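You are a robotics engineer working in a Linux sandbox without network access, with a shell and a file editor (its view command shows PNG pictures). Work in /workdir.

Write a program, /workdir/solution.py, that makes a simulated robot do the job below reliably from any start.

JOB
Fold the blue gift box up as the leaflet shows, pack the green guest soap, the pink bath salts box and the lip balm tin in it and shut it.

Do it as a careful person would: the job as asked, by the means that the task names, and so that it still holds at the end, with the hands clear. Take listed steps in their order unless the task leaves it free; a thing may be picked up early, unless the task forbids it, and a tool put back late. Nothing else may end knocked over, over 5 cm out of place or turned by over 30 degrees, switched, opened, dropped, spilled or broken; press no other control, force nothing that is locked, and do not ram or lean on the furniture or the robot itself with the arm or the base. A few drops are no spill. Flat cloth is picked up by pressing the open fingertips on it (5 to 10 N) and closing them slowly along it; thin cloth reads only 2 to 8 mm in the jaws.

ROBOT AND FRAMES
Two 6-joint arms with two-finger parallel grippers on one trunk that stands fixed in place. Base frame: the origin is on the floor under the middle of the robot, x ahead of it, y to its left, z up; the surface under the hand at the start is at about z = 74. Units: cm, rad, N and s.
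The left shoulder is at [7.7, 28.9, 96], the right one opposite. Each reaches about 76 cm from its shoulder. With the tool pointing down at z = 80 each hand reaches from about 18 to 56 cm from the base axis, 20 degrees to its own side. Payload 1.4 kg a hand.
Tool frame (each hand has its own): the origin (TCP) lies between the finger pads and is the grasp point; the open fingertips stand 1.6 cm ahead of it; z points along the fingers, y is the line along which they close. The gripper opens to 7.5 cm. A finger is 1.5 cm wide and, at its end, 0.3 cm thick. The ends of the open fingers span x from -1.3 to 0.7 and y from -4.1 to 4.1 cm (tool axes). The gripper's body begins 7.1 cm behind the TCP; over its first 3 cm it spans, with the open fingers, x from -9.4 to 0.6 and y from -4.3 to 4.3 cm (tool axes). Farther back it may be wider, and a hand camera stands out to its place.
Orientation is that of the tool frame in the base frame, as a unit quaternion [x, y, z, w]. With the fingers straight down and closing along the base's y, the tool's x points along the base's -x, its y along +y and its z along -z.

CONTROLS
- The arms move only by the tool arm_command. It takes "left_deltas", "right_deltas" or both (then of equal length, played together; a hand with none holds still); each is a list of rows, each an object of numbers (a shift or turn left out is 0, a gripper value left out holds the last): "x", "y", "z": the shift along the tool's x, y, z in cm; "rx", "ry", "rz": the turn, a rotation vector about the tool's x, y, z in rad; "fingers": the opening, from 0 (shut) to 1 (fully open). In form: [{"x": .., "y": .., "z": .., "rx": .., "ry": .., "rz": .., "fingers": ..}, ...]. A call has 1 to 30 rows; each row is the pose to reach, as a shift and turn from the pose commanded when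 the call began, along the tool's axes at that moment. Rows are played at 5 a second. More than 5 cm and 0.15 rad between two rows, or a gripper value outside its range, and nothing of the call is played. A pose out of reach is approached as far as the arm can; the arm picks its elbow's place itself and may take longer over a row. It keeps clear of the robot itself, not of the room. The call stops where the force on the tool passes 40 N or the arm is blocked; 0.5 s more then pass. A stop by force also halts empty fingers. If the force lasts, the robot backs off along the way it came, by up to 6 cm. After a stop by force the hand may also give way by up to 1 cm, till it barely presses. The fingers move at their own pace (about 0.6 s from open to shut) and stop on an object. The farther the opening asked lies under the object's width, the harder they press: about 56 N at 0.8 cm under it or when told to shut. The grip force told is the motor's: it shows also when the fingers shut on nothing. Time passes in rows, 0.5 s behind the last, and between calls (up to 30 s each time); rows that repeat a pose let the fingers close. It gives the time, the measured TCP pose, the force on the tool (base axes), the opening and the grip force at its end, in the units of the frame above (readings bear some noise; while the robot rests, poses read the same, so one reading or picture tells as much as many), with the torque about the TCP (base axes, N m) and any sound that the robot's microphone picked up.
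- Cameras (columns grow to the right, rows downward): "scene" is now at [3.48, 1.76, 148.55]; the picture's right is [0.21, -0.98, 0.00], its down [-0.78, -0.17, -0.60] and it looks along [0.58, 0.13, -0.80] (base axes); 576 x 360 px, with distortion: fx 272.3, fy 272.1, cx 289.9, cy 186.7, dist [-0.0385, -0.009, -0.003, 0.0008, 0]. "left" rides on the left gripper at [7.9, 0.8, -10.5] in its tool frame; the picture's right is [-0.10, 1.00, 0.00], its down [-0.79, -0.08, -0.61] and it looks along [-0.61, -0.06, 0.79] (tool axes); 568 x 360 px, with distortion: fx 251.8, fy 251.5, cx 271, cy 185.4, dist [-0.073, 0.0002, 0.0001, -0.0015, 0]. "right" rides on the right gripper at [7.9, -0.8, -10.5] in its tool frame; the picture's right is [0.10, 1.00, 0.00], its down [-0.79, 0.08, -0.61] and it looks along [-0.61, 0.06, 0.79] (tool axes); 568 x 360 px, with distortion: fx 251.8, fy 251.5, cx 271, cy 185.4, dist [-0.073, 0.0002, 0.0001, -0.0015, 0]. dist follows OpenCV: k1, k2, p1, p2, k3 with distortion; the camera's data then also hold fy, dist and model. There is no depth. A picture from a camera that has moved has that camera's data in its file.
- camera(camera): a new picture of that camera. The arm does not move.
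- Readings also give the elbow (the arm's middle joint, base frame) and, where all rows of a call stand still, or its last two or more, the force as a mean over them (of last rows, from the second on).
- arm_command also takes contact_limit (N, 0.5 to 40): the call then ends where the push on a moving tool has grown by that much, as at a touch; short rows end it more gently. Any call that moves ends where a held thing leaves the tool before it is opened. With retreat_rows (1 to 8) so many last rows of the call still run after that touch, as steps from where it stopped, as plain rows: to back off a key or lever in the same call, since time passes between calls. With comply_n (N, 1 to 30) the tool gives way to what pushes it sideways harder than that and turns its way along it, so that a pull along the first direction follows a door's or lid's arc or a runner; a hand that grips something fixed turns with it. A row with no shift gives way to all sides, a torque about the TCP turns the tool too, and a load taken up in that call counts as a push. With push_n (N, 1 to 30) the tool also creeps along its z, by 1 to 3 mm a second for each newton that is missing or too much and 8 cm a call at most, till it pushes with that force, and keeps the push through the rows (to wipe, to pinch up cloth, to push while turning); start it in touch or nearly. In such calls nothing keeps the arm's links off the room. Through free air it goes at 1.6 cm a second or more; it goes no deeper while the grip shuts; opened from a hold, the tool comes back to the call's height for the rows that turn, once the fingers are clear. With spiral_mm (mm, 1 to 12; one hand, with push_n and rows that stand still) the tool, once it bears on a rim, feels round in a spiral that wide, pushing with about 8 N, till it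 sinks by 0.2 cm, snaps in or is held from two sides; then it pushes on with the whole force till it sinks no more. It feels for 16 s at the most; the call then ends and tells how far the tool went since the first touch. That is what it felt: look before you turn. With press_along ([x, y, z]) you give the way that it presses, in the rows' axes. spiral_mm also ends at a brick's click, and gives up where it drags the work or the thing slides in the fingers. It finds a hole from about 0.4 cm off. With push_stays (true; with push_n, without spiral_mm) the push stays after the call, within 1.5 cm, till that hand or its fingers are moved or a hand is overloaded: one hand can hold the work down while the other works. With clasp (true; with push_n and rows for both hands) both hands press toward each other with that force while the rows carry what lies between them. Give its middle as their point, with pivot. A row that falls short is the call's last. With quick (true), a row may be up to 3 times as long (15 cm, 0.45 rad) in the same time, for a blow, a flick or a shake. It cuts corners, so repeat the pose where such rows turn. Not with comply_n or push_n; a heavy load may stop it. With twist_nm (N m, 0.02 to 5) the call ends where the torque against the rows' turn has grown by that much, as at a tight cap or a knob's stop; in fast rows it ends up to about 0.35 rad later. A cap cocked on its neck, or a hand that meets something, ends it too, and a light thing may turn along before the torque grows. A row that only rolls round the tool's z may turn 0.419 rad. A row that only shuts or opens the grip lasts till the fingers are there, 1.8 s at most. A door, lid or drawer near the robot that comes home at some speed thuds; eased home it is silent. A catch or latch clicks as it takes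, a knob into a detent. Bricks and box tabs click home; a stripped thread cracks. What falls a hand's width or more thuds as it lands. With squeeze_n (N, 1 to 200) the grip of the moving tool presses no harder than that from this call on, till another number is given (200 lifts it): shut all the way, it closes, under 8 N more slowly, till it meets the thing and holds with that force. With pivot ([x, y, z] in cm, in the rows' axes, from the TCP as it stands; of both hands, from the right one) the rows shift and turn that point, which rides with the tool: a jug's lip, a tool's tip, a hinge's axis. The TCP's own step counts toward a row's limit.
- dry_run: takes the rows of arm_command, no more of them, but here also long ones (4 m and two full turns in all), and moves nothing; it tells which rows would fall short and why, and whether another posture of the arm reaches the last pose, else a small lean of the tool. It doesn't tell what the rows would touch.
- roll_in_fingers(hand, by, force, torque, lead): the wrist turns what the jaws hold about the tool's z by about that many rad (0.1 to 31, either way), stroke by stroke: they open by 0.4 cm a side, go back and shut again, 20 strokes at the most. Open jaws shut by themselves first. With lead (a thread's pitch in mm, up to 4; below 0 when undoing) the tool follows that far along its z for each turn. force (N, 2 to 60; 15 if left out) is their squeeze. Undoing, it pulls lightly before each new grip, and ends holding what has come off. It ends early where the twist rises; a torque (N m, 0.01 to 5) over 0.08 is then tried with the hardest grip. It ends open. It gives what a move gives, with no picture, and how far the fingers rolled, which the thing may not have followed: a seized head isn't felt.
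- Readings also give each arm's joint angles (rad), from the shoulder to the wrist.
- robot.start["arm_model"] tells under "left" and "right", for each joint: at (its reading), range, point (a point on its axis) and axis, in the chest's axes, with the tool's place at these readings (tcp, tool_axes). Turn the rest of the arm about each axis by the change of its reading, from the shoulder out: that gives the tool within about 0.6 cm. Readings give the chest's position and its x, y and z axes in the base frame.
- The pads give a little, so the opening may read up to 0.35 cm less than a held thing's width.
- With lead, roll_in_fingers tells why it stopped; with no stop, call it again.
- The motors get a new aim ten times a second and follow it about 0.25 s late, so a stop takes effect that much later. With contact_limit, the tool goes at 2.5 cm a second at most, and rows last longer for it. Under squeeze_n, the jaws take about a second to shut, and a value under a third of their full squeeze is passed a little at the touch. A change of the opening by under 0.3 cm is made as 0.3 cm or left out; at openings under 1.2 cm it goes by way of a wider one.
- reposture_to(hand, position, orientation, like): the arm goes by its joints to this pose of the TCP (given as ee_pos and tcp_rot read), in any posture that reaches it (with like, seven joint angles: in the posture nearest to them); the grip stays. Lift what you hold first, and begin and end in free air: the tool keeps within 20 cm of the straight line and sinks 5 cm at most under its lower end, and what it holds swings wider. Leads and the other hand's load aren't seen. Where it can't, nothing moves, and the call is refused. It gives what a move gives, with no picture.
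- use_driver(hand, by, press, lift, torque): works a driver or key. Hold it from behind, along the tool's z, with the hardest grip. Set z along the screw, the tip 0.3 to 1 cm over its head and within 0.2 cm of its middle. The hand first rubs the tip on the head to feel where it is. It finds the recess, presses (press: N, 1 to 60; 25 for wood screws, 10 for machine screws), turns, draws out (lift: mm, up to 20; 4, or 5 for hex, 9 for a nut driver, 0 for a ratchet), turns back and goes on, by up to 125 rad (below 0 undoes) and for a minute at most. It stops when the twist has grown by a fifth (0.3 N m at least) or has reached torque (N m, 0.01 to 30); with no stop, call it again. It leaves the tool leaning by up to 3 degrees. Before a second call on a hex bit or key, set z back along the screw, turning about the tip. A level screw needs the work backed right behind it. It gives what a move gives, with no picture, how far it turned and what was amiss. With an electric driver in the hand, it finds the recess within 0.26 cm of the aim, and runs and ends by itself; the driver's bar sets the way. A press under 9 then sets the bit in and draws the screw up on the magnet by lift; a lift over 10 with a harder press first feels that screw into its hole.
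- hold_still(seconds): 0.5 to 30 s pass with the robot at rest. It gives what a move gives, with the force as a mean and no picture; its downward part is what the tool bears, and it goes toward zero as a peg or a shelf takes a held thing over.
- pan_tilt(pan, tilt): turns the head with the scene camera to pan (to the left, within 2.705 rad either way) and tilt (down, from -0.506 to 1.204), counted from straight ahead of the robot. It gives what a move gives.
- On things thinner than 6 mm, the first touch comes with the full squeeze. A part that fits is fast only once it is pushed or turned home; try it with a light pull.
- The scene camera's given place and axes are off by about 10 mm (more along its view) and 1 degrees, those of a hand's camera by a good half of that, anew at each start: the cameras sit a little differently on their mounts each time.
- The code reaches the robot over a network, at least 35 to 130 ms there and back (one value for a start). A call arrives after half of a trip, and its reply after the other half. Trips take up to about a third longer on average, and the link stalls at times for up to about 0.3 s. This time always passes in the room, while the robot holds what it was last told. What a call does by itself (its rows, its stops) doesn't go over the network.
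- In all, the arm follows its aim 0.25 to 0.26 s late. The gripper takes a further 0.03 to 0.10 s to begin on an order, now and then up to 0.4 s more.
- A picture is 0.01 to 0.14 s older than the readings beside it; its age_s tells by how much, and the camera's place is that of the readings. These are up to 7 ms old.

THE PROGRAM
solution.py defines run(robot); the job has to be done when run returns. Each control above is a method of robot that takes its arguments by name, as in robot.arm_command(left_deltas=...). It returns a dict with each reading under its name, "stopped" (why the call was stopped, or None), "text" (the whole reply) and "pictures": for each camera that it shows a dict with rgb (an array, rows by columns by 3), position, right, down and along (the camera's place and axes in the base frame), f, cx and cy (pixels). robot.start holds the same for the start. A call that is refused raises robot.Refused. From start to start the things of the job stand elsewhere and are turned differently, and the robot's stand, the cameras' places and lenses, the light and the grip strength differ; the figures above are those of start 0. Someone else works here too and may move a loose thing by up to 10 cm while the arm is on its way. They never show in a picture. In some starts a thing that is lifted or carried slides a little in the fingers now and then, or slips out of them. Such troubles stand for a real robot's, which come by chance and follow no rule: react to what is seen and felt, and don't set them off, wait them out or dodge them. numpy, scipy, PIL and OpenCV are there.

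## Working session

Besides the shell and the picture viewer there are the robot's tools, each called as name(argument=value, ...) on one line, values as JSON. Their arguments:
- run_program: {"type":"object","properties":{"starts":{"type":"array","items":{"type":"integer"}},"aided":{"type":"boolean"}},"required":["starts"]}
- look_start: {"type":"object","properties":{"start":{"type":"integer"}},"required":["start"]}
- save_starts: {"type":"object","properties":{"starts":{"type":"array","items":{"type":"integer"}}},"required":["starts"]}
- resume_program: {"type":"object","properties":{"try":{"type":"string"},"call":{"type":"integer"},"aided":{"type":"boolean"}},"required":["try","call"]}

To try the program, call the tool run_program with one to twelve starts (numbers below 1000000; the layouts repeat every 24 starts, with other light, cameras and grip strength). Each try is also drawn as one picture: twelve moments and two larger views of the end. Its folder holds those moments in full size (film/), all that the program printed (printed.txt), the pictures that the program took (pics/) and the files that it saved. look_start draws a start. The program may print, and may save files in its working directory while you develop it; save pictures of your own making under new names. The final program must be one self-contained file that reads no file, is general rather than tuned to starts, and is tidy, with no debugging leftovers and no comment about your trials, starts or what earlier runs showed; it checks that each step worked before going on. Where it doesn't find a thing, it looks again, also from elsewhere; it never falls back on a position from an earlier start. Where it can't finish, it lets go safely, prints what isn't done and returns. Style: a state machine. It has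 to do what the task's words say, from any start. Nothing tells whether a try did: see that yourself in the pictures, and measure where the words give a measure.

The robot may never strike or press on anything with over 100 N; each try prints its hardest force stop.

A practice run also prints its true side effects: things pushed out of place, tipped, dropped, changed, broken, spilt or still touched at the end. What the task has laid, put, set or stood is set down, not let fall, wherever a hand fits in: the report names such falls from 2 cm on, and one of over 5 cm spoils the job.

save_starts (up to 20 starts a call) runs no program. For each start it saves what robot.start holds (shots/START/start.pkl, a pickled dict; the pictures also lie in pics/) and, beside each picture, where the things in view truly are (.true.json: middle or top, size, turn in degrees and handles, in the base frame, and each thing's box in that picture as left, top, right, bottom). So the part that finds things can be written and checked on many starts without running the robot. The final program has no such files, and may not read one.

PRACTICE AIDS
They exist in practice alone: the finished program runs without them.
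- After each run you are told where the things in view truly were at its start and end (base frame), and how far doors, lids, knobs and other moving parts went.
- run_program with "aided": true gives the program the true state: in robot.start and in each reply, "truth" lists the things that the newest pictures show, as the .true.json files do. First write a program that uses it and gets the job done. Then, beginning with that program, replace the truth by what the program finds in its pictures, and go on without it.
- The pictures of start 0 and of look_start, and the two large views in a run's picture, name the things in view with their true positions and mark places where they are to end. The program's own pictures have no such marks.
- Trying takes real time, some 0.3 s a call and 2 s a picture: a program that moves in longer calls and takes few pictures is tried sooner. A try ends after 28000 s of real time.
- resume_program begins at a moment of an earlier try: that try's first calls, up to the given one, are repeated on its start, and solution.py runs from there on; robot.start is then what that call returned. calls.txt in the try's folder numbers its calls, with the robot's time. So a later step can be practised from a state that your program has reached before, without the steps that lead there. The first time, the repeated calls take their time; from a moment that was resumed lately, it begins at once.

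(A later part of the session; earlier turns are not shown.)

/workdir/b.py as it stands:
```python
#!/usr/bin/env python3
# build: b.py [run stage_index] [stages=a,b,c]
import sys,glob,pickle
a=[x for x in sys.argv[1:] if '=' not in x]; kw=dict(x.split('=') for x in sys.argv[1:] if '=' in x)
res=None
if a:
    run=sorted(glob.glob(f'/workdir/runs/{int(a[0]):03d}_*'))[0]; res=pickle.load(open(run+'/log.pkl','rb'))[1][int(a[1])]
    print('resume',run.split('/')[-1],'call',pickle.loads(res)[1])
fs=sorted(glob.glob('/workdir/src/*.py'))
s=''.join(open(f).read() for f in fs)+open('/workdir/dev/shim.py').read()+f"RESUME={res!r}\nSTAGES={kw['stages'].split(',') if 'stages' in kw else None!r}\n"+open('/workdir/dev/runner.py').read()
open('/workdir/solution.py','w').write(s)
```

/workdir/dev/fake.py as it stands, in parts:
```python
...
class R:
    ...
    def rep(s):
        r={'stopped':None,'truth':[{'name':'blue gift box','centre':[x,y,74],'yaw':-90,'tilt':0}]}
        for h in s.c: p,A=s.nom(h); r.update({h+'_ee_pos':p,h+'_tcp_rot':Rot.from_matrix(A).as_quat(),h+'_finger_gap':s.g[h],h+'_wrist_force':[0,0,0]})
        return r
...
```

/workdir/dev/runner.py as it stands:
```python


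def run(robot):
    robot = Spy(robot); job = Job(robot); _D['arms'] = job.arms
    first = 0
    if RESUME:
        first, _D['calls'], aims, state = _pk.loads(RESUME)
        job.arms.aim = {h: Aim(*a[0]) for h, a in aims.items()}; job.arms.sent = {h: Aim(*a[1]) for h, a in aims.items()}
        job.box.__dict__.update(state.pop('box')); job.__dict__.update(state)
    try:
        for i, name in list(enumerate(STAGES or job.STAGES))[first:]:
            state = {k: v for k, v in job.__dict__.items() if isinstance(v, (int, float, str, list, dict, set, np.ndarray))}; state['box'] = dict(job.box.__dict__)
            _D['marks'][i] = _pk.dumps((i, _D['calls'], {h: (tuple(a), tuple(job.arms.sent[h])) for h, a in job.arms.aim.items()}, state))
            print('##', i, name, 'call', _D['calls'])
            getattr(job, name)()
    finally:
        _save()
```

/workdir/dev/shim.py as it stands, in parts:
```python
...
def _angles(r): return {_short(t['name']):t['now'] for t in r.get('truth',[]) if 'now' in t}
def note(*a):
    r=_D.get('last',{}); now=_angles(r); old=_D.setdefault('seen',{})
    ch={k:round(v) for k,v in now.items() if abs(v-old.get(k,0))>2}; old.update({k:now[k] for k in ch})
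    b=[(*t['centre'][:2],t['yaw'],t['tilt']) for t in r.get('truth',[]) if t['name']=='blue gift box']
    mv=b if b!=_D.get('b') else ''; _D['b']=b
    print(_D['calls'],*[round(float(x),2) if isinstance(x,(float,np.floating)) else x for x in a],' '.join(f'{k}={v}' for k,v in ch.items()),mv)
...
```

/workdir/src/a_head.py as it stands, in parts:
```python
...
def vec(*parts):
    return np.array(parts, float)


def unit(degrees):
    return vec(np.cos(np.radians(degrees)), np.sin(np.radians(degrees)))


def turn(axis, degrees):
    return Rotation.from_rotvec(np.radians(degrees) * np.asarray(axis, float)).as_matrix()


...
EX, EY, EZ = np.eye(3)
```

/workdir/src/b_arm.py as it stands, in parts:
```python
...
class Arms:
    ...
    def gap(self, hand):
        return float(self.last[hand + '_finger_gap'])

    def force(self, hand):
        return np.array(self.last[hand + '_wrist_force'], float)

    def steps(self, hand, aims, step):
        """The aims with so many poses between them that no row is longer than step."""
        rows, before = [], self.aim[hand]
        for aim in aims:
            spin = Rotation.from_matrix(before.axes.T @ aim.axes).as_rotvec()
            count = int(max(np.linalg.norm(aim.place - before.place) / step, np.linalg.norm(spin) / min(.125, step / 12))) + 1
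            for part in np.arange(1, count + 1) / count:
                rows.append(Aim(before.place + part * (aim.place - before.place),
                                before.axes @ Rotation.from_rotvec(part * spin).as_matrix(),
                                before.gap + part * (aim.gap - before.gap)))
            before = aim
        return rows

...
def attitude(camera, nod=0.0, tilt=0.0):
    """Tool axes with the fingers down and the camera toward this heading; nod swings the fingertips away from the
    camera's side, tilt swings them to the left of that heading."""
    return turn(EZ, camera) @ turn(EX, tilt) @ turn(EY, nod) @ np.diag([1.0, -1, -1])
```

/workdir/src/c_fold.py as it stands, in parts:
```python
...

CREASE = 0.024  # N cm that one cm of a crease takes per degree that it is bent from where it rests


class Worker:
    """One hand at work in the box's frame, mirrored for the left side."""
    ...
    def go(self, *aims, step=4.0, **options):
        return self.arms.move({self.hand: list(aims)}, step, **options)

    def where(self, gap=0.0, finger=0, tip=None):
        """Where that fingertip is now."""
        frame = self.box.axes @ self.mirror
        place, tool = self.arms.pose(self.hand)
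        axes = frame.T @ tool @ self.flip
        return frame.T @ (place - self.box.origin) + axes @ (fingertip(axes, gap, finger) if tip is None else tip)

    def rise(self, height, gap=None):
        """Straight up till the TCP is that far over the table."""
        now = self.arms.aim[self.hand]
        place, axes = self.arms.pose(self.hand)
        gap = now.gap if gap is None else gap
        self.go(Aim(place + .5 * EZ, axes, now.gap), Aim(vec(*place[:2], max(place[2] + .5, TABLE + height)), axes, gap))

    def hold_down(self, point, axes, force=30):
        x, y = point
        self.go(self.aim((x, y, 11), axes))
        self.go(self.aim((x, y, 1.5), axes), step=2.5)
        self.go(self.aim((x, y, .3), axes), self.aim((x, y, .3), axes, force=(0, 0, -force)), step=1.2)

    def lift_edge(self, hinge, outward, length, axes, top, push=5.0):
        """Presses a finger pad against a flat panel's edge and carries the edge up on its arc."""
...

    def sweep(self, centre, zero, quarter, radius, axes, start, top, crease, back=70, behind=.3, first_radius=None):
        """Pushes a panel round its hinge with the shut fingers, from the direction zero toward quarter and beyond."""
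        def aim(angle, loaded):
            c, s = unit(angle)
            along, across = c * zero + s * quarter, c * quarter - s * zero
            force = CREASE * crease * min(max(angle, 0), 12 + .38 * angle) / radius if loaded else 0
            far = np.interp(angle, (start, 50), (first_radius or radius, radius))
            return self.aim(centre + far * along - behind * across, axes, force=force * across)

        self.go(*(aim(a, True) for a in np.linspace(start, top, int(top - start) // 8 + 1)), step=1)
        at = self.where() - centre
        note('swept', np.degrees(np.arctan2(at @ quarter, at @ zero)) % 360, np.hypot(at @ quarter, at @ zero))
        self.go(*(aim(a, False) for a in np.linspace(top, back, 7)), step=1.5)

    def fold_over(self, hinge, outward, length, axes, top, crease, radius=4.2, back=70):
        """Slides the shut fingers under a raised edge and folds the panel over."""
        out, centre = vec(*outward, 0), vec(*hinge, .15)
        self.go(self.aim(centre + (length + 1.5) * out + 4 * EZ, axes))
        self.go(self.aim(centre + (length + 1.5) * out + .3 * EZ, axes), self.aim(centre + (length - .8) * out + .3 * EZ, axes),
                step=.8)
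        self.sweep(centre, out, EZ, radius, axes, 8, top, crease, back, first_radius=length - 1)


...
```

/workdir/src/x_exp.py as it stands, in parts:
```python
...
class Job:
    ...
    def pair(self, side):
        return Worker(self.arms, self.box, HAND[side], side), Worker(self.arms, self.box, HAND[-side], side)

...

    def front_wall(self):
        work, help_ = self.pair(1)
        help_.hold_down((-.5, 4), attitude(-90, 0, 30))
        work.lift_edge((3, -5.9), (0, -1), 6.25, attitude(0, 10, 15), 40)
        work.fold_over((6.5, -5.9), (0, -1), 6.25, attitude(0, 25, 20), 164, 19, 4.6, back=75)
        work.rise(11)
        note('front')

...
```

View /tmp/m.png

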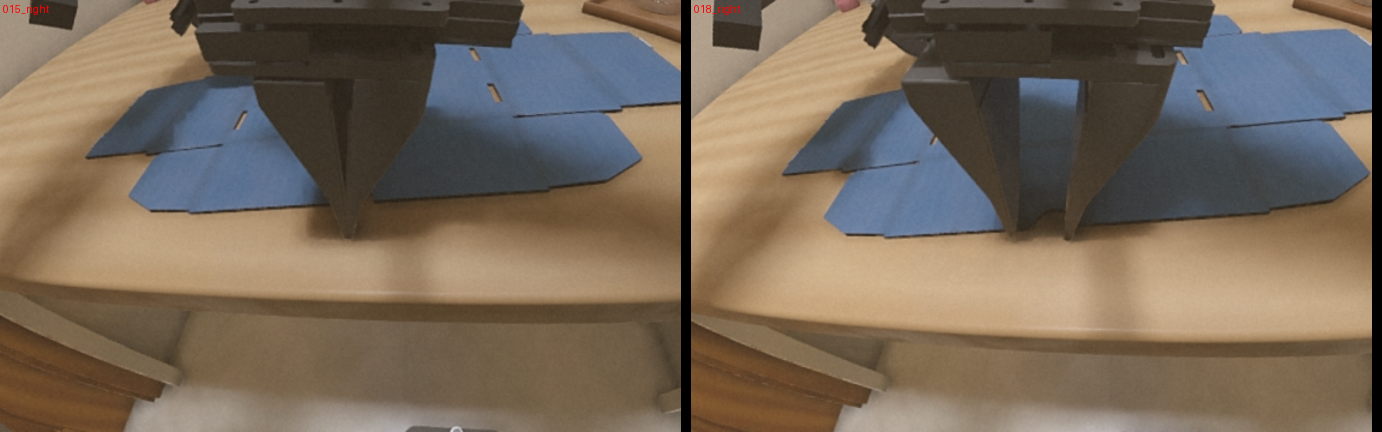

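```bash
cd /workdir; python3 - <<'E'
s=open('src/x_exp.py').read()
i=s.index('    def front_wall(self):')
s=s[:i]+'''    def back_ear(self, side=1):
        work, help_ = self.pair(side)
        help_.hold_down((-2, 3), attitude(-90, 10, 30), 25)
        work.lift_edge((9.5, 8.4), (1, 0), 5.5, attitude(-90, 20, -15), 40)
        work.fold_over((9.5, 8.4), (1, 0), 5.5, attitude(-90, 20, -20), 165, 6)
        work.rise(11)
        note('back ear')

    def tip_base(self):
        work, help_ = self.pair(1)
        help_.rise(6)
        help_.hold_down((-2, -8.2), attitude(180, 20, -10), 25)
        pivot, grip, tcp = vec(0, -5.9, .15), vec(9.7, 8.5, 3.4), vec(0, 0, 0)

        def aim(angle, gap=0.0):
            r = turn(EX, angle)
            return work.aim(pivot + r @ (grip - pivot), r @ attitude(-90, 10), gap, tip=tcp, force=r @ EZ * min(angle / 10, 3))

        work.go(work.aim(grip + 7 * EZ, attitude(-90, 10), 4.5, tip=tcp))
        work.go(aim(0, 4.5), step=2)
        work.go(aim(0), aim(0))
        note('pinched', self.arms.gap('right'))
        work.go(*(aim(a) for a in range(5, 51, 5)), step=1.5)
        note('tipped', work.where(tip=tcp), self.arms.force('right'))
        self.robot.camera(camera='scene')
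        work.go(*(aim(a) for a in range(45, -1, -5)), step=1.5)
        work.go(aim(0, 4), step=1.5)
        work.rise(11)
        help_.rise(8)
        note('tipped back')

    def front_wall(self):
        work, help_ = self.pair(1)
        help_.hold_down((-2, 3), attitude(-90, 0, 35), 25)
        self.robot.camera(camera='scene')
        axes = attitude(0, 20, 25)
        centre = vec(4, -5.9, .15)
        work.go(work.aim((4, -14, 9), axes))
        work.go(work.aim((4, -14, 3), axes), work.aim((4, -14, .4), axes), work.aim((4, -11.5, .4), axes), step=.8)
        for th in range(10, 171, 10):
            c, s = unit(th); t = 3 + th * .05
            along, across = vec(0, -c, s), vec(0, s, c)
            work.go(work.aim(centre + 5 * along - .3 * across, axes, force=t * across), step=.8)
            w = work.where() - centre; F = self.box.axes.T @ self.arms.force('right')
            print(f"  {th} ang{np.degrees(np.arctan2(w[2], -w[1])):.0f} r{np.hypot(w[1], w[2]):.2f} a{_angles(self.arms.last).get('front')} F{F} H{self.box.axes.T @ self.arms.force('left')}", [(t['centre'],t['yaw']) for t in self.arms.last['truth'] if t['name']=='blue gift box'])
        self.robot.camera(camera='scene')
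        work.go(*(work.aim(centre + 5 * vec(0, -np.cos(a), np.sin(a)), axes) for a in np.radians([160, 130, 100, 70])), step=1.5)
        work.rise(11)
        note('front')

    STAGES = ['look', 'back_ear', 'tip_base', 'front_wall']
'''
open('src/x_exp.py','w').write(s)
E
./b.py 18 1; sed -i "s/'truth':\[{'name':'blue gift box'/'truth':[{'name':'blue gift box'/" dev/fake.py; python3 dev/fake.py 39.8 12.2 2>&1 | grep -oE "call [0-9]+ (joint|hands).*|.*Error.*" | head
```

```text
resume 018_start9 call 5
call 24 joint -9.0 right None
call 25 joint -9.0 right None
call 26 joint -9.0 right None
call 27 hands 2.3 j6 body
call 29 joint -9.0 right None
call 30 joint -9.0 right None
call 31 joint -9.0 right None
call 37 joint -9.0 right None
```

```bash
cd /workdir; sed -i 's/r @ attitude(-90, 10), gap/r @ attitude(-90, 25), gap/; s/work.aim(grip + 7 \* EZ, attitude(-90, 10)/work.aim(grip + 6 * EZ, attitude(-90, 25)/; s/range(5, 51, 5)/range(5, 46, 5)/; s/range(45, -1, -5)/range(40, -1, -5)/' src/x_exp.py
cat > chk.sh <<'E'
#!/bin/bash
python3 /workdir/dev/fake.py "$@" 2>&1 | grep -oE "## [0-9]+ [a-z_]+ call [0-9]+|call [0-9]+ (joint|hands).*|.*Error.*|.*line [0-9]+, in.*" | tr '\n' ';' | cut -c1-3000; echo
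E
chmod +x chk.sh; ./b.py 18 1; ./chk.sh 39.8 12.2
```

```text
resume 018_start9 call 5
## 0 look call 0;## 1 back_ear call 5;## 2 tip_base call 19;call 27 hands 1.9 body body;call 29 hands 2.1 body body;## 3 front_wall call 32;
```

resume_program(try="018_start9", call=5, aided=true)

```text
start 9: the program crashed; ended at 59 s after 27 calls; force stops 0; side effects: gift box front is still touched; picture: runs/030_start9/film.png
truly, at the start (base frame, cm): blue gift box middle [39.8, 12.2, 74.1], turned -88.0 degrees; green guest soap middle [39.4, -25.8, 75.4], turned 126.0 degrees; blue gift box inside top [40.2, 12.2, 74.3], turned -88.0 degrees; pink bath salts box middle [45.7, -21.2, 75.4], turned 126.0 degrees; lip balm tin middle [51.9, -16.6, 75.3], turned 126.0 degrees; blue gift box front wall middle [30.8, 11.8, 74.1], turned to 0.0 degrees (shut 90.0, open 0.0); blue gift box right inner wall middle [40.6, -7.7, 74.1], turned to 0.0 degrees (shut 90.0, open 0.0); wooden gift tray middle [45.7, -21.2, 74.5], turned 126.0 degrees; blue gift box right front ear middle [31.4, -0.3, 74.1], turned to -0.0 degrees (shut 90.0, open 0.0); blue gift box left front ear middle [30.4, 23.9, 74.1], turned to -0.0 degrees (shut 90.0, open 0.0); blue gift box right wall top middle [40.5, -4.3, 74.1], turned to 0.0 degrees (shut 90.0, open 0.0); blue gift box right outer wall middle [40.3, -0.8, 74.1], turned to -0.0 degrees (shut 90.0, open 0.0); blue gift box left outer wall middle [39.2, 25.2, 74.1], turned to -0.0 degrees (shut 90.0, open 0.0); blue gift box back wall middle [48.8, 12.6, 74.1], turned to -0.0 degrees (shut 90.0, open 0.0); blue gift box left wall top middle [39.1, 28.7, 74.1], turned to 0.0 degrees (shut 90.0, open 0.0); blue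 gift box right back ear middle [49.2, 0.5, 74.1], turned to 0.0 degrees (shut 90.0, open 0.0)
truly, at the end (base frame, cm): blue gift box middle [39.7, 12.2, 74.3], turned -88.0 degrees; green guest soap middle [39.4, -25.8, 75.4], turned 126.0 degrees; blue gift box inside top [40.1, 12.2, 74.5], turned -88.0 degrees; pink bath salts box middle [45.7, -21.2, 75.4], turned 126.0 degrees; lip balm tin middle [51.9, -16.6, 75.3], turned 126.0 degrees; blue gift box front wall middle [30.7, 11.8, 74.1], turned to 1.7 degrees (shut 90.0, open 0.0); blue gift box right back ear middle [49.0, 2.8, 77.1], turned to 85.8 degrees (shut 90.0, open 0.0); blue gift box left front ear middle [30.3, 23.9, 74.2], turned to 0.1 degrees (shut 90.0, open 0.0); blue gift box left outer wall middle [39.2, 25.2, 74.4], turned to 1.0 degrees (shut 90.0, open 0.0); blue gift box right outer wall middle [40.2, -0.8, 74.4], turned to 0.9 degrees (shut 90.0, open 0.0); blue gift box back wall middle [48.8, 12.5, 74.5], turned to -1.4 degrees (shut 90.0, open 0.0); blue gift box right front ear middle [31.2, -0.3, 74.2], turned to 0.0 degrees (shut 90.0, open 0.0); blue gift box right lid wing middle [58.1, 1.8, 74.6], turned to 0.0 degrees (shut 90.0, open 0.0); blue gift box right wall top middle [40.3, -4.3, 74.4], turned to -0.0 degrees (shut 90.0, open 0.0); blue gift box left wall top middle [39.1, 28.7, 74.4], turned to -0.0 degrees (shut 90.0, open 0.0); blue gift box lid middle [57.6, 12.9, 74.6], turned to 0.0 degrees (shut 90.0, open 0.0)
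truly, parts that move: blue gift box front wall turns from 90 (shut) to 0 (open) degrees: 0 at the start, 0 to 47.5 on the way, 1.7 at the end; blue gift box right inner wall turns from 90 (shut) to 0 (open) degrees: 0 at the start, 0 to 0 on the way, -0 at the end; blue gift box right front ear turns from 90 (shut) to 0 (open) degrees: -0 at the start, -0 to -0 on the way, 0 at the end; blue gift box left front ear turns from 90 (shut) to 0 (open) degrees: -0 at the start, -0 to 0.1 on the way, 0.1 at the end; blue gift box right wall top turns from 90 (shut) to 0 (open) degrees: 0 at the start, 0 to 0 on the way, -0 at the end; blue gift box right outer wall turns from 90 (shut) to 0 (open) degrees: -0 at the start, -0 to 1.2 on the way, 0.9 at the end; blue gift box left outer wall turns from 90 (shut) to 0 (open) degrees: -0 at the start, -0 to 2 on the way, 1 at the end; blue gift box back wall turns from 90 (shut) to 0 (open) degrees: -0 at the start, -4 to -0 on the way, -1.4 at the end
## 1 back_ear call 5
12 edge -0.17 [-0.13 -0.05]  [(39.8, 12.2, -88.0, 0)]
13 carried 0.01 40.53 Rbe=42 
17 swept 168.22 4.05 Rbe=168 
19 back ear Rbe=86 
## 2 tip_base call 19
26 pinched 0.22 Rbe=89 [(39.7, 12.2, -88.0, 0)]
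27 tipped [ 9.72  1.86 12.48] [ 4.   1.5 -2.6] front=48 back=-4 [(37.8, 12.1, -88.0, 48)]
Traceback (most recent call last):
  File "solution.py", line 408, in run
    getattr(job, name)()
    ~~~~~~~~~~~~~~~~~~^^
  File "solution.py", line 339, in tip_base
    help_.rise(8)
    ~~~~~~~~~~^^^
  File "solution.py", line 218, in rise
    self.go(Aim(place + .5 * EZ, axes, now.gap), Aim(vec(*place[:2], max(place[2] + .5, TABLE + height)), axes, gap))
    ~~~~~~~^^^^^^^^^^^^^^^^^^^^^^^^^^^^^^^^^^^^^^^^^^^^^^^^^^^^^^^^^^^^^^^^^^^^^^^^^^^^^^^^^^^^^^^^^^^^^^^^^^^^^^^^^^
  File "solution.py", line 204, in go
    return self.arms.move({self.hand: list(aims)}, step, **options)
           ~~~~~~~~~~~~~~^^^^^^^^^^^^^^^^^^^^^^^^^^^^^^^^^^^^^^^^^^
  File "solution.py", line 150, in move
    self.last = self.robot.arm_command(**deltas, **options)
                ~~~~~~~~~~~~~~~~~~~~~~^^^^^^^^^^^^^^^^^^^^^
  File "solution.py", line 381, in f
    r=getattr(s._r,n)(**k); _D['calls']+=1; _D['last']=r
Refused: row 1 steps farther than a row can; nothing moved
```

```bash
cd /workdir; ./m.py 30 3 1.3 scene 1: crop=110,20,430,260
```

```text
1 (1248, 312)
```

View /tmp/m.png

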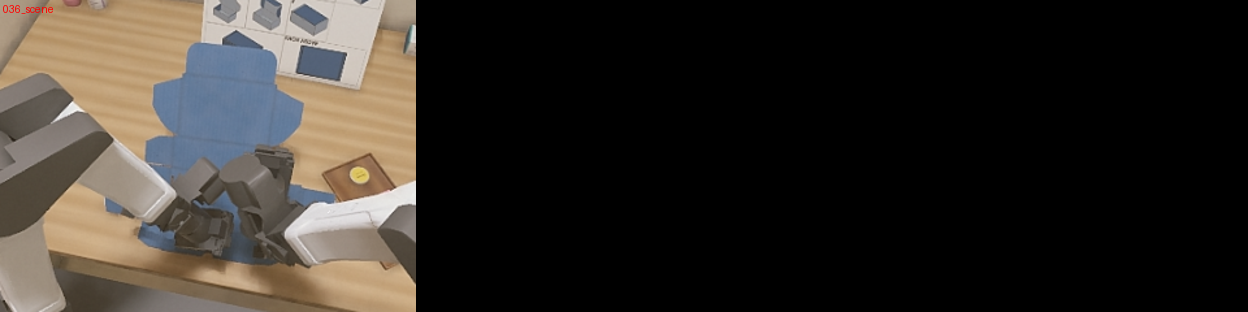

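```bash
cd /workdir; sed -i 's/min(.125, step \/ 12)/min(.1, step \/ 12)/' src/b_arm.py; python3 dev/tr.py 30 25 33 right
```

```text
25 r [9.73 9.16 1.9 ] g4.5 F[-0. -0.  1.]  (39.7, 12.2, -88.0, 0) 
26 r [9.81 9.25 1.86] g0.22 F[0. 0. 1.] (0.0, 'fin1', 'Rbe') (39.7, 12.2, -88.0, 0) {'Rbe': 89.4}
27 r [ 9.68  5.36 11.92] g0.22 F[-1.  4. -3.]  (37.8, 12.1, -88.0, 48) {'front': 47.5, 'Rout': 1.2, 'back': -4.0, 'Lout': 2.0}
29 r [10.    9.22  2.16] g0.22 F[ 3. -2.  1.] (0.0, 'fin1', 'Rbe') (39.7, 12.2, -88.0, 2) {'Rbe': 90.3, 'front': 1.6, 'back': -1.3, 'Lout': 1.0}
30 r [9.74 9.21 2.06] g4.0 F[-0.  1. -1.]  (39.7, 12.2, -88.0, 2) {'Rbe': 85.8}
31 r [9.73 9.18 9.82] g4.0 F[ 1. -0. -0.]  (39.7, 12.2, -88.0, 2) 
```

```bash
cd /workdir; python3 - <<'E'
s=open('src/x_exp.py').read()
s=s.replace('''        self.robot.camera(camera='scene')
        work.go(*(aim(a) for a in range(40, -1, -5)), step=1.5)
        work.go(aim(0, 4), step=1.5)
        work.rise(11)
        help_.rise(8)
''','''        work.go(*(aim(a) for a in range(40, 19, -5)), step=1.5)
        help_.rise(9)
        note('let go')
        work.go(*(aim(a) for a in range(15, -1, -5)), step=1.5)
        work.go(aim(0, 4), step=1.5)
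        work.rise(11)
''').replace("force=r @ EZ * min(angle / 10, 3))","force=r @ EZ * np.clip(angle / 10 - 1, 0, 3))")
open('src/x_exp.py','w').write(s)
E
./b.py 30 2
```

```text
resume 030_start9 call 19
```

resume_program(try="030_start9", call=19, aided=true)

```text
start 9: the program ran to its end; ended at 99 s after 39 calls; force stops 0; side effects: gift box is still touched; picture: runs/031_start9/film.png
truly, at the start (base frame, cm): blue gift box middle [39.8, 12.2, 74.1], turned -88.0 degrees; green guest soap middle [39.4, -25.8, 75.4], turned 126.0 degrees; blue gift box inside top [40.2, 12.2, 74.3], turned -88.0 degrees; pink bath salts box middle [45.7, -21.2, 75.4], turned 126.0 degrees; lip balm tin middle [51.9, -16.6, 75.3], turned 126.0 degrees; blue gift box front wall middle [30.8, 11.8, 74.1], turned to 0.0 degrees (shut 90.0, open 0.0); blue gift box right inner wall middle [40.6, -7.7, 74.1], turned to 0.0 degrees (shut 90.0, open 0.0); wooden gift tray middle [45.7, -21.2, 74.5], turned 126.0 degrees; blue gift box right front ear middle [31.4, -0.3, 74.1], turned to -0.0 degrees (shut 90.0, open 0.0); blue gift box left front ear middle [30.4, 23.9, 74.1], turned to -0.0 degrees (shut 90.0, open 0.0); blue gift box right wall top middle [40.5, -4.3, 74.1], turned to 0.0 degrees (shut 90.0, open 0.0); blue gift box right outer wall middle [40.3, -0.8, 74.1], turned to -0.0 degrees (shut 90.0, open 0.0); blue gift box left outer wall middle [39.2, 25.2, 74.1], turned to -0.0 degrees (shut 90.0, open 0.0); blue gift box back wall middle [48.8, 12.6, 74.1], turned to -0.0 degrees (shut 90.0, open 0.0); blue gift box left wall top middle [39.1, 28.7, 74.1], turned to 0.0 degrees (shut 90.0, open 0.0); blue gift box right back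 ear middle [49.2, 0.5, 74.1], turned to 0.0 degrees (shut 90.0, open 0.0)
truly, at the end (base frame, cm): blue gift box middle [40.1, 12.7, 74.1], turned -90.0 degrees; green guest soap middle [39.4, -25.8, 75.4], turned 126.0 degrees; blue gift box inside top [40.5, 12.7, 74.3], turned -90.0 degrees; pink bath salts box middle [45.7, -21.2, 75.4], turned 126.0 degrees; lip balm tin middle [51.9, -16.6, 75.3], turned 126.0 degrees; blue gift box back wall middle [49.1, 12.7, 74.1], turned to 0.0 degrees (shut 90.0, open 0.0); blue gift box front wall middle [31.7, 12.7, 76.1], turned to 39.5 degrees (shut 90.0, open 0.0); blue gift box left outer wall middle [40.1, 25.7, 74.2], turned to 0.5 degrees (shut 90.0, open 0.0); blue gift box right front ear middle [31.8, 0.6, 76.1], turned to -0.0 degrees (shut 90.0, open 0.0); blue gift box left back ear middle [49.0, 24.8, 74.2], turned to 0.1 degrees (shut 90.0, open 0.0); blue gift box right back ear middle [49.0, 3.0, 76.8], turned to 85.8 degrees (shut 90.0, open 0.0); blue gift box left wall top middle [40.1, 29.2, 74.2], turned to -0.0 degrees (shut 90.0, open 0.0); blue gift box left front ear middle [31.9, 24.9, 76.1], turned to 0.7 degrees (shut 90.0, open 0.0); blue gift box right outer wall middle [40.0, -0.3, 74.2], turned to 0.1 degrees (shut 90.0, open 0.0); blue gift box lid middle [58.0, 12.7, 74.2], turned to 0.1 degrees (shut 90.0, open 0.0); blue gift box left inner wall middle [40.1, 32.6, 74.2], turned to -0.0 degrees (shut 90.0, open 0.0)
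truly, parts that move: blue gift box front wall turns from 90 (shut) to 0 (open) degrees: 0 at the start, 0 to 83.6 on the way, 39.5 at the end; blue gift box right inner wall turns from 90 (shut) to 0 (open) degrees: 0 at the start, 0 to 0 on the way, -0 at the end; blue gift box right front ear turns from 90 (shut) to 0 (open) degrees: -0 at the start, -0 to -0 on the way, -0 at the end; blue gift box left front ear turns from 90 (shut) to 0 (open) degrees: -0 at the start, -0 to 0.7 on the way, 0.7 at the end; blue gift box right wall top turns from 90 (shut) to 0 (open) degrees: 0 at the start, 0 to 0 on the way, -0 at the end; blue gift box right outer wall turns from 90 (shut) to 0 (open) degrees: -0 at the start, -0 to 1.5 on the way, 0.1 at the end; blue gift box left outer wall turns from 90 (shut) to 0 (open) degrees: -0 at the start, -0 to 1.8 on the way, 0.5 at the end; blue gift box back wall turns from 90 (shut) to 0 (open) degrees: -0 at the start, -6.5 to -0 on the way, 0 at the end
## 2 tip_base call 19
26 pinched 0.22 Rbe=90 [(39.7, 12.2, -88.0, 0)]
27 tipped [ 9.72  1.58 12.32] [ 3.9  2.6 -2.6] front=50 back=-6 [(37.5, 12.1, -88.0, 51)]
29 let go Rbe=87 front=21 back=-1 [(39.4, 12.6, -90.0, 21)]
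32 tipped back  [(40.0, 12.7, -90.0, 0)]
## 3 front_wall call 32
38   !! right hand out of reach, approached as f row 9 (row 9: the arm would meet the robot's body; short by 0.4 cm and 0.0 rad)
  10 ang14 r5.44 a17.5 F[ 1.34 -4.55  1.  ] H[-0.3   0.11 26.7 ] [([40.0, 12.7, 74.1], -90.0)]
  20 ang23 r5.41 a25.6 F[-0.27 -4.89 -0.1 ] H[-0.59  0.32 27.7 ] [([40.0, 12.7, 74.1], -90.0)]
  30 ang35 r5.36 a35.5 F[ 0.91 -5.34  0.7 ] H[-1.24 -1.06 27.1 ] [([40.1, 12.7, 74.1], -90.0)]
  40 ang47 r5.31 a45.9 F[ 1.41 -5.35 -0.3 ] H[ 0.6  -0.12 25.8 ] [([40.1, 12.7, 74.1], -90.0)]
  50 ang62 r5.40 a58.4 F[ 0.43 -4.92 -0.6 ] H[ 0.27 -0.81 26.7 ] [([40.1, 12.7, 74.1], -90.0)]
  60 ang77 r5.50 a71.4 F[-0.83 -3.77 -3.1 ] H[-1.02 -0.56 28.5 ] [([40.1, 12.7, 74.1], -90.0)]
  70 ang91 r6.00 a83.6 F[ 0.98 -3.34  0.5 ] H[-0.51 -0.38 26.  ] [([40.1, 12.7, 74.1], -90.0)]
  80 ang110 r7.61 a39.5 F[ 0.33  0.79 -0.1 ] H[-0.21 -0.39 27.3 ] [([40.1, 12.7, 74.1], -90.0)]
  90 ang118 r7.97 a39.5 F[-0.2  -0.09  0.3 ] H[-0.2  -0.09 26.8 ] [([40.1, 12.7, 74.1], -90.0)]
  100 ang124 r8.13 a39.5 F[ 1.4  -0.05 -1.1 ] H[ 0.3  -0.01 26.5 ] [([40.1, 12.7, 74.1], -90.0)]
  110 ang132 r7.62 a39.5 F[ 1.39 -0.45  0.5 ] H[ 0.22  0.69 27.6 ] [([40.1, 12.7, 74.1], -90.0)]
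  120 ang140 r7.01 a39.5 F[ 0.79 -0.33  0.8 ] H[-0.42 -0.49 27.1 ] [([40.1, 12.7, 74.1], -90.0)]
  130 ang148 r6.09 a39.5 F[ 2.43 -2.09 -0.5 ] H[-0.43 -0.99 27.7 ] [([40.1, 12.7, 74.1], -90.0)]
  140 ang163 r5.05 a39.5 F[-0.49  0.22  0.7 ] H[ 0.78 -0.63 27.6 ] [([40.1, 12.7, 74.1], -90.0)]
  150 ang-180 r4.28 a39.5 F[-1.2  -0.06  0.  ] H[ 0.81  0.17 26.5 ] [([40.1, 12.7, 74.1], -90.0)]
  160 ang-177 r4.21 a39.5 F[ 1.6  -2.86  6.8 ] H[ 0.29 -0.21 27.  ] [([40.1, 12.7, 74.1], -90.0)]
  170 ang-176 r4.02 a39.5 F[ 2.34 -1.88 12.8 ] H[ 0.12  0.5  26.4 ] [([40.1, 12.7, 74.1], -90.0)]
58 front front=40 [(40.1, 12.7, -90.0, 0)]
```

```bash
cd /workdir; python3 - <<'E'
s=open('src/c_fold.py').read()
s=s.replace('''CREASE = 0.024  # N cm that one cm of a crease takes per degree that it is bent from where it rests


''','\n')
s=s.replace("start, top, crease, back=70","start, top, push, back=70").replace("force = CREASE * crease * min(max(angle, 0), 12 + .38 * angle) / radius if loaded else 0","force = push * np.interp(angle, (0, 30, 160), (0, .7, 1)) if loaded else 0")
s=s.replace("axes, top, crease, radius=4.2","axes, top, push, radius=4.2").replace("8, top, crease, back","8, top, push, back")
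open('src/c_fold.py','w').write(s)
s=open('src/x_exp.py').read()
s=s.replace("attitude(-90, 20, -20), 165, 6)","attitude(-90, 20, -20), 165, 2.5)")
i=s.index('    def front_wall(self):')
s=s[:i]+'''    def front_wall(self):
        work, help_ = self.pair(1)
        help_.hold_down((-2, 3), attitude(-90, 0, 35), 25)
        work.fold_over((4, -5.9), (0, -1), 6.25, attitude(0, 20, 15), 168, 5, 4.2, back=70)
        work.rise(11)
        note('front')

    def front_ear(self, side=1):
        work, help_ = self.pair(side)
        axes = attitude(0, 25, 0)
        work.go(work.aim((14, -8.8, 11), axes), work.aim((14, -8.8, 3), axes))
        work.sweep(vec(9.5, -5.9, 3), EX, EY, 4.2, axes, -25, 155, 2.5, back=60, behind=.5)
        work.rise(11)
        note('front ear')

    def inner_wall(self, side=1):
        work, help_ = self.pair(side)
        work.lift_edge((16.5, 0), (1, 0), 6.4, attitude(-90, 10, -15), 58)
        work.fold_over((16.5, 0), (1, 0), 6.4, attitude(-90, 10, -20), 170, 3, back=80)
        work.rise(11)
        note('inner')

    def outer_wall(self, side=1):
        work, help_ = self.pair(side)
        work.lift_edge((9.83, 0), (1, 0), 6.9, attitude(-90, 20, -20), 60)
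        work.rise(14)
        note('outer')
        self.robot.camera(camera='scene')

    STAGES = ['look', 'back_ear', 'tip_base', 'front_wall', 'front_ear', 'inner_wall', 'outer_wall']
'''
open('src/x_exp.py','w').write(s)
E
./b.py 31 3;  ./chk.sh 39.8 12.2
```

```text
resume 031_start9 call 32
## 0 look call 0;## 1 back_ear call 5;## 2 tip_base call 19;call 27 hands 1.9 body body;call 28 hands 2.1 body body;## 3 front_wall call 32;## 4 front_ear call 40;## 5 inner_wall call 44;## 6 outer_wall call 55;
```

resume_program(try="031_start9", call=32, aided=true)

```text
start 9: the program ran to its end; ended at 143 s after 31 calls; force stops 1, the hardest at 40 N; side effects: none; picture: runs/032_start9/film.png
truly, at the start (base frame, cm): blue gift box middle [39.8, 12.2, 74.1], turned -88.0 degrees; green guest soap middle [39.4, -25.8, 75.4], turned 126.0 degrees; blue gift box inside top [40.2, 12.2, 74.3], turned -88.0 degrees; pink bath salts box middle [45.7, -21.2, 75.4], turned 126.0 degrees; lip balm tin middle [51.9, -16.6, 75.3], turned 126.0 degrees; blue gift box front wall middle [30.8, 11.8, 74.1], turned to 0.0 degrees (shut 90.0, open 0.0); blue gift box right inner wall middle [40.6, -7.7, 74.1], turned to 0.0 degrees (shut 90.0, open 0.0); wooden gift tray middle [45.7, -21.2, 74.5], turned 126.0 degrees; blue gift box right front ear middle [31.4, -0.3, 74.1], turned to -0.0 degrees (shut 90.0, open 0.0); blue gift box left front ear middle [30.4, 23.9, 74.1], turned to -0.0 degrees (shut 90.0, open 0.0); blue gift box right wall top middle [40.5, -4.3, 74.1], turned to 0.0 degrees (shut 90.0, open 0.0); blue gift box right outer wall middle [40.3, -0.8, 74.1], turned to -0.0 degrees (shut 90.0, open 0.0); blue gift box left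 outer wall middle [39.2, 25.2, 74.1], turned to -0.0 degrees (shut 90.0, open 0.0); blue gift box back wall middle [48.8, 12.6, 74.1], turned to -0.0 degrees (shut 90.0, open 0.0); blue gift box left wall top middle [39.1, 28.7, 74.1], turned to 0.0 degrees (shut 90.0, open 0.0); blue gift box right back ear middle [49.2, 0.5, 74.1], turned to 0.0 degrees (shut 90.0, open 0.0)
truly, at the end (base frame, cm): blue gift box middle [42.1, 19.5, 74.1], turned -94.0 degrees; green guest soap middle [39.4, -25.8, 75.4], turned 126.0 degrees; blue gift box inside top [42.5, 19.5, 74.3], turned -94.0 degrees; pink bath salts box middle [45.7, -21.2, 75.4], turned 126.0 degrees; lip balm tin middle [51.9, -16.6, 75.3], turned 126.0 degrees; blue gift box front wall middle [35.2, 20.0, 77.1], turned to 72.2 degrees (shut 90.0, open 0.0); blue gift box right outer wall middle [41.1, 6.6, 74.2], turned to 1.0 degrees (shut 90.0, open 0.0); blue gift box back wall middle [51.1, 18.8, 74.2], turned to 0.0 degrees (shut 90.0, open 0.0); blue gift box right back ear middle [50.2, 9.2, 76.8], turned to 85.3 degrees (shut 90.0, open 0.0); blue gift box right inner wall middle [40.8, 2.8, 78.0], turned to 1.5 degrees (shut 90.0, open 0.0); blue gift box right front ear middle [34.4, 8.0, 77.0], turned to 1.0 degrees (shut 90.0, open 0.0); blue gift box right wall top middle [40.8, 3.4, 74.6], turned to 78.8 degrees (shut 90.0, open 0.0); blue gift box left outer wall middle [43.1, 32.5, 74.2], turned to 0.0 degrees (shut 90.0, open 0.0); blue gift box lid middle [60.0, 18.1, 74.1], turned to -0.0 degrees (shut 90.0, open 0.0); blue gift box left front ear middle [36.2, 32.1, 77.0], turned to -0.8 degrees (shut 90.0, open 0.0); blue gift box left back ear middle [51.9, 30.9, 74.2], turned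 to 1.2 degrees (shut 90.0, open 0.0)
truly, parts that move: blue gift box front wall turns from 90 (shut) to 0 (open) degrees: 0 at the start, 0 to 139.6 on the way, 72.2 at the end; blue gift box right inner wall turns from 90 (shut) to 0 (open) degrees: 0 at the start, -0.6 to 14.8 on the way, 1.5 at the end; blue gift box right front ear turns from 90 (shut) to 0 (open) degrees: -0 at the start, -9.1 to 1 on the way, 1 at the end; blue gift box left front ear turns from 90 (shut) to 0 (open) degrees: -0 at the start, -9.1 to 0.7 on the way, -0.8 at the end; blue gift box right wall top turns from 90 (shut) to 0 (open) degrees: 0 at the start, 0 to 154.6 on the way, 78.8 at the end; blue gift box right outer wall turns from 90 (shut) to 0 (open) degrees: -0 at the start, -0 to 1.5 on the way, 1 at the end; blue gift box left outer wall turns from 90 (shut) to 0 (open) degrees: -0 at the start, -0 to 1.8 on the way, 0 at the end; blue gift box back wall turns from 90 (shut) to 0 (open) degrees: -0 at the start, -6.5 to -0 on the way, 0 at the end
## 3 front_wall call 32
38 swept 145.43 4.37 front=140 Rfe=-9 Lfe=-9 Rbe=86 [(40.1, 12.7, -90.0, 0)]
40 front front=73 Rfe=-1 Lfe=-1 
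## 4 front_ear call 40
42 swept 186.53 3.21 front=100 
43   STOP stopped in row 8 (left hand): the force on the tool passed its limit at 40 N (the readings are from after the stop); the commanded pose is now the measured one
44 front ear front=73 [(41.2, 13.1, -87.0, 0)]
## 5 inner_wall call 44
48 edge -0.15 [-0.88 -0.03]  [(41.3, 13.2, -87.0, 0)]
49 carried 0.0 58.36 Rin=15 Rtop=41 [(41.3, 13.5, -87.0, 0)]
53 swept 168.09 4.23 Rin=9 Rtop=155 [(41.3, 13.7, -87.0, 0)]
55 inner Rin=2 Rtop=79 
## 6 outer_wall call 55
59 edge -0.21 [-1.7  -0.09]  [(41.4, 13.7, -87.0, 0)]
60 carried -1.03 78.58 Rtop=87 [(42.0, 19.5, -94.0, 0)]
62 outer Rtop=79 [(42.1, 19.5, -94.0, 0)]
```

```bash
cd /workdir; cat >> src/x_exp.py <<'E'

    def probe(self):
        work, help_ = self.pair(1)
        axes = attitude(0, 25, 0)
        work.go(work.aim((14, -9.5, 11), axes), work.aim((14, -9.5, 2.5), axes))
        self.robot.camera(camera='right')
        for y in np.arange(-8.5, -3, .7):
            work.go(work.aim((14, y, 2.5), axes), step=.5)
            note(y, work.where(), self.box.axes.T @ self.arms.force('right'), {k: v for k, v in _angles(self.arms.last).items() if k in ('front', 'Rfe', 'Rout')})
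        self.robot.camera(camera='right')
E
./b.py 32 4 stages=a,b,c,d,probe
```

```text
resume 032_start9 call 40
```

resume_program(try="032_start9", call=40, aided=true)

```text
start 9: the program ran to its end; ended at 95 s after 11 calls; force stops 0; side effects: gift box is still touched; gift box right front ear is still touched; picture: runs/033_start9/film.png
truly, at the start (base frame, cm): blue gift box middle [39.8, 12.2, 74.1], turned -88.0 degrees; green guest soap middle [39.4, -25.8, 75.4], turned 126.0 degrees; blue gift box inside top [40.2, 12.2, 74.3], turned -88.0 degrees; pink bath salts box middle [45.7, -21.2, 75.4], turned 126.0 degrees; lip balm tin middle [51.9, -16.6, 75.3], turned 126.0 degrees; blue gift box front wall middle [30.8, 11.8, 74.1], turned to 0.0 degrees (shut 90.0, open 0.0); blue gift box right inner wall middle [40.6, -7.7, 74.1], turned to 0.0 degrees (shut 90.0, open 0.0); wooden gift tray middle [45.7, -21.2, 74.5], turned 126.0 degrees; blue gift box right front ear middle [31.4, -0.3, 74.1], turned to -0.0 degrees (shut 90.0, open 0.0); blue gift box left front ear middle [30.4, 23.9, 74.1], turned to -0.0 degrees (shut 90.0, open 0.0); blue gift box right wall top middle [40.5, -4.3, 74.1], turned to 0.0 degrees (shut 90.0, open 0.0); blue gift box right outer wall middle [40.3, -0.8, 74.1], turned to -0.0 degrees (shut 90.0, open 0.0); blue gift box left outer wall middle [39.2, 25.2, 74.1], turned to -0.0 degrees (shut 90.0, open 0.0); blue gift box back wall middle [48.8, 12.6, 74.1], turned to -0.0 degrees (shut 90.0, open 0.0); blue gift box left wall top middle [39.1, 28.7, 74.1], turned to 0.0 degrees (shut 90.0, open 0.0); blue gift box right back ear middle [49.2, 0.5, 74.1], turned to 0.0 degrees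 (shut 90.0, open 0.0)
truly, at the end (base frame, cm): blue gift box middle [40.1, 12.7, 74.1], turned -90.0 degrees; green guest soap middle [39.4, -25.8, 75.4], turned 126.0 degrees; blue gift box inside top [40.5, 12.7, 74.3], turned -90.0 degrees; pink bath salts box middle [45.7, -21.2, 75.4], turned 126.0 degrees; lip balm tin middle [51.9, -16.6, 75.3], turned 126.0 degrees; blue gift box right front ear middle [35.2, 0.7, 77.0], turned to 13.1 degrees (shut 90.0, open 0.0); blue gift box right wall top middle [40.0, -3.8, 74.1], turned to 0.1 degrees (shut 90.0, open 0.0); blue gift box right outer wall middle [40.0, -0.3, 74.1], turned to -0.0 degrees (shut 90.0, open 0.0); blue gift box back wall middle [49.1, 12.7, 74.1], turned to 0.0 degrees (shut 90.0, open 0.0); blue gift box right inner wall middle [40.0, -7.2, 74.2], turned to -0.0 degrees (shut 90.0, open 0.0); blue gift box front wall middle [34.6, 12.7, 77.2], turned to 98.9 degrees (shut 90.0, open 0.0); blue gift box left outer wall middle [40.1, 25.7, 74.1], turned to 0.0 degrees (shut 90.0, open 0.0); blue gift box left back ear middle [49.0, 24.8, 74.2], turned to 0.1 degrees (shut 90.0, open 0.0); blue gift box left front ear middle [34.6, 24.9, 77.1], turned to -0.9 degrees (shut 90.0, open 0.0); blue gift box right back ear middle [49.0, 3.0, 76.8], turned to 85.8 degrees (shut 90.0, open 0.0); blue gift box left wall top middle [40.1, 29.2, 74.2], turned to -0.0 degrees (shut 90.0, open 0.0)
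truly, parts that move: blue gift box front wall turns from 90 (shut) to 0 (open) degrees: 0 at the start, 0 to 139.6 on the way, 98.9 at the end; blue gift box right inner wall turns from 90 (shut) to 0 (open) degrees: 0 at the start, 0 to 0 on the way, -0 at the end; blue gift box right front ear turns from 90 (shut) to 0 (open) degrees: -0 at the start, -9.1 to 13.1 on the way, 13.1 at the end; blue gift box left front ear turns from 90 (shut) to 0 (open) degrees: -0 at the start, -9.1 to 0.7 on the way, -0.9 at the end; blue gift box right wall top turns from 90 (shut) to 0 (open) degrees: 0 at the start, 0 to 0.1 on the way, 0.1 at the end; blue gift box right outer wall turns from 90 (shut) to 0 (open) degrees: -0 at the start, -0 to 0.1 on the way, -0 at the end; blue gift box left outer wall turns from 90 (shut) to 0 (open) degrees: -0 at the start, -0 to 0.6 on the way, 0 at the end; blue gift box back wall turns from 90 (shut) to 0 (open) degrees: -0 at the start, -0.3 to -0 on the way, 0 at the end
## 4 probe call 40
43 -8.5 [14.02 -8.55  2.45] [ 0.95 -1.43 -0.1 ] {'Rfe': -0.9, 'Rout': 0.0, 'front': 72.6} front=73 Rbe=86 [(40.1, 12.7, -90.0, 0)]
44 -7.8 [14.08 -8.04  2.45] [ 2.21 -2.48 -0.8 ] {'Rfe': 2.3, 'Rout': 0.0, 'front': 72.6} Rfe=2 
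45 -7.1 [14.07 -7.53  2.54] [ 0.78 -0.63  0.8 ] {'Rfe': 5.3, 'Rout': 0.0, 'front': 76.5} Rfe=5 front=76 
46 -6.4 [14.09 -6.91  2.57] [ 2.29 -3.08  1.2 ] {'Rfe': 7.3, 'Rout': 0.0, 'front': 81.6} front=82 
47 -5.7 [14.09 -6.23  2.53] [ 2.98 -3.61  3.2 ] {'Rfe': 8.7, 'Rout': 0.0, 'front': 87.9} Rfe=9 front=88 
48 -5.0 [14.09 -5.67  2.48] [ 0.88 -0.73  0.4 ] {'Rfe': 10.8, 'Rout': 0.0, 'front': 92.6} Rfe=11 front=93 
49 -4.3 [14.12 -5.16  2.38] [ 1.78 -3.46  0.3 ] {'Rfe': 12.2, 'Rout': 0.0, 'front': 96.9} front=97 
50 -3.6 [14.11 -4.91  2.37] [-0.51 -3.28  1.3 ] {'Rfe': 13.1, 'Rout': -0.0, 'front': 98.9} Rfe=13
```

```bash
cd /workdir; ./m.py 33 2 1.3 right
```

```text
2 (1496, 468)
```

View /tmp/m.png

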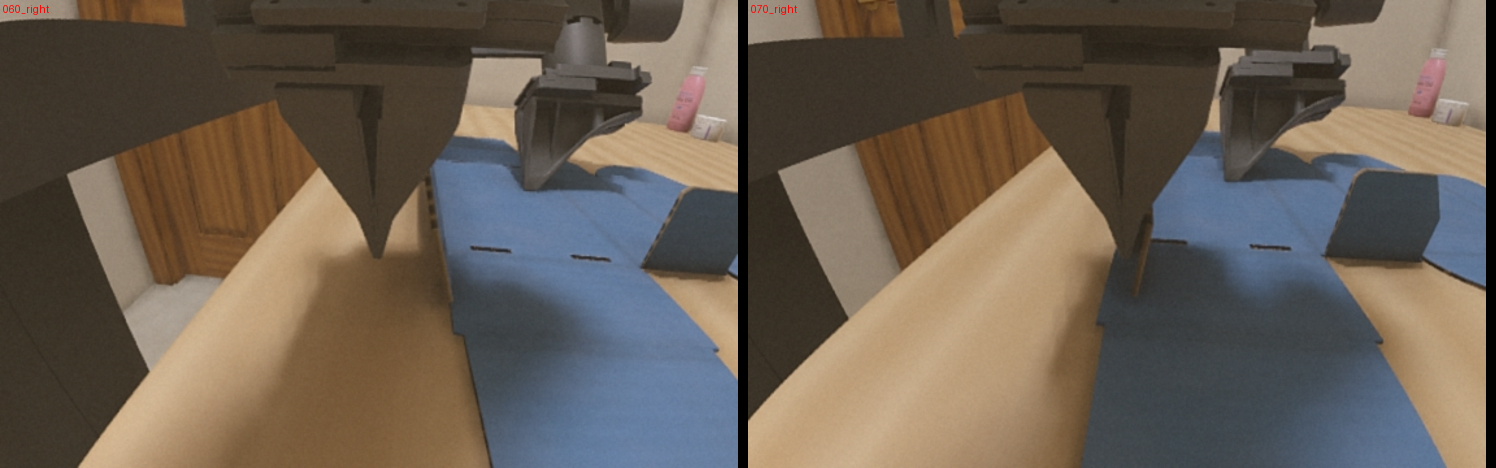

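```bash
cd /workdir; python3 - <<'E'
s=open('src/c_fold.py').read()
s=s.replace("force = push * np.interp(angle, (0, 30, 160), (0, .7, 1)) if loaded else 0","force = np.interp(angle, (0, 30, 125, 160), (0, .7 * push, push, last or push)) if loaded else 0")
s=s.replace("first_radius=None):","first_radius=None, last=None):").replace("radius=4.2, back=70):","radius=4.2, back=70, last=None):").replace("first_radius=length - 1)","first_radius=length - 1, last=last)")
s=s.replace("            return self.aim(centre + far * along - behind * across, axes, force=force * across)","            return self.aim(centre + far * along - behind * across, axes(angle) if callable(axes) else axes, force=force * across)")
open('src/c_fold.py','w').write(s)
s=open('src/x_exp.py').read()
s=s.replace("168, 5, 4.2, back=70)","168, 5, 4.4, back=70, last=10)")
s=s.replace('''        axes = attitude(0, 25, 0)
        work.go(work.aim((14, -8.8, 11), axes), work.aim((14, -8.8, 3), axes))
        work.sweep(vec(9.5, -5.9, 3), EX, EY, 4.2, axes, -25, 155, 2.5, back=60, behind=.5)
''','''        axes = lambda angle: attitude(0, np.interp(angle, (20, 70), (15, 35)), np.interp(angle, (20, 90), (30, 0)))
        work.go(work.aim((14, -11, 9), axes(0)), work.aim((14, -8.3, 1.3), axes(0)), step=2.5)
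        work.sweep(vec(9.5, -5.9, 1.3), EX, EY, 4.4, axes, -20, 155, 2.5, back=60, behind=.5)
''')
open('src/x_exp.py','w').write(s)
E
./b.py 31 3 stages=a,b,c,front_wall,front_ear,inner_wall,outer_wall
```

```text
resume 031_start9 call 32
```

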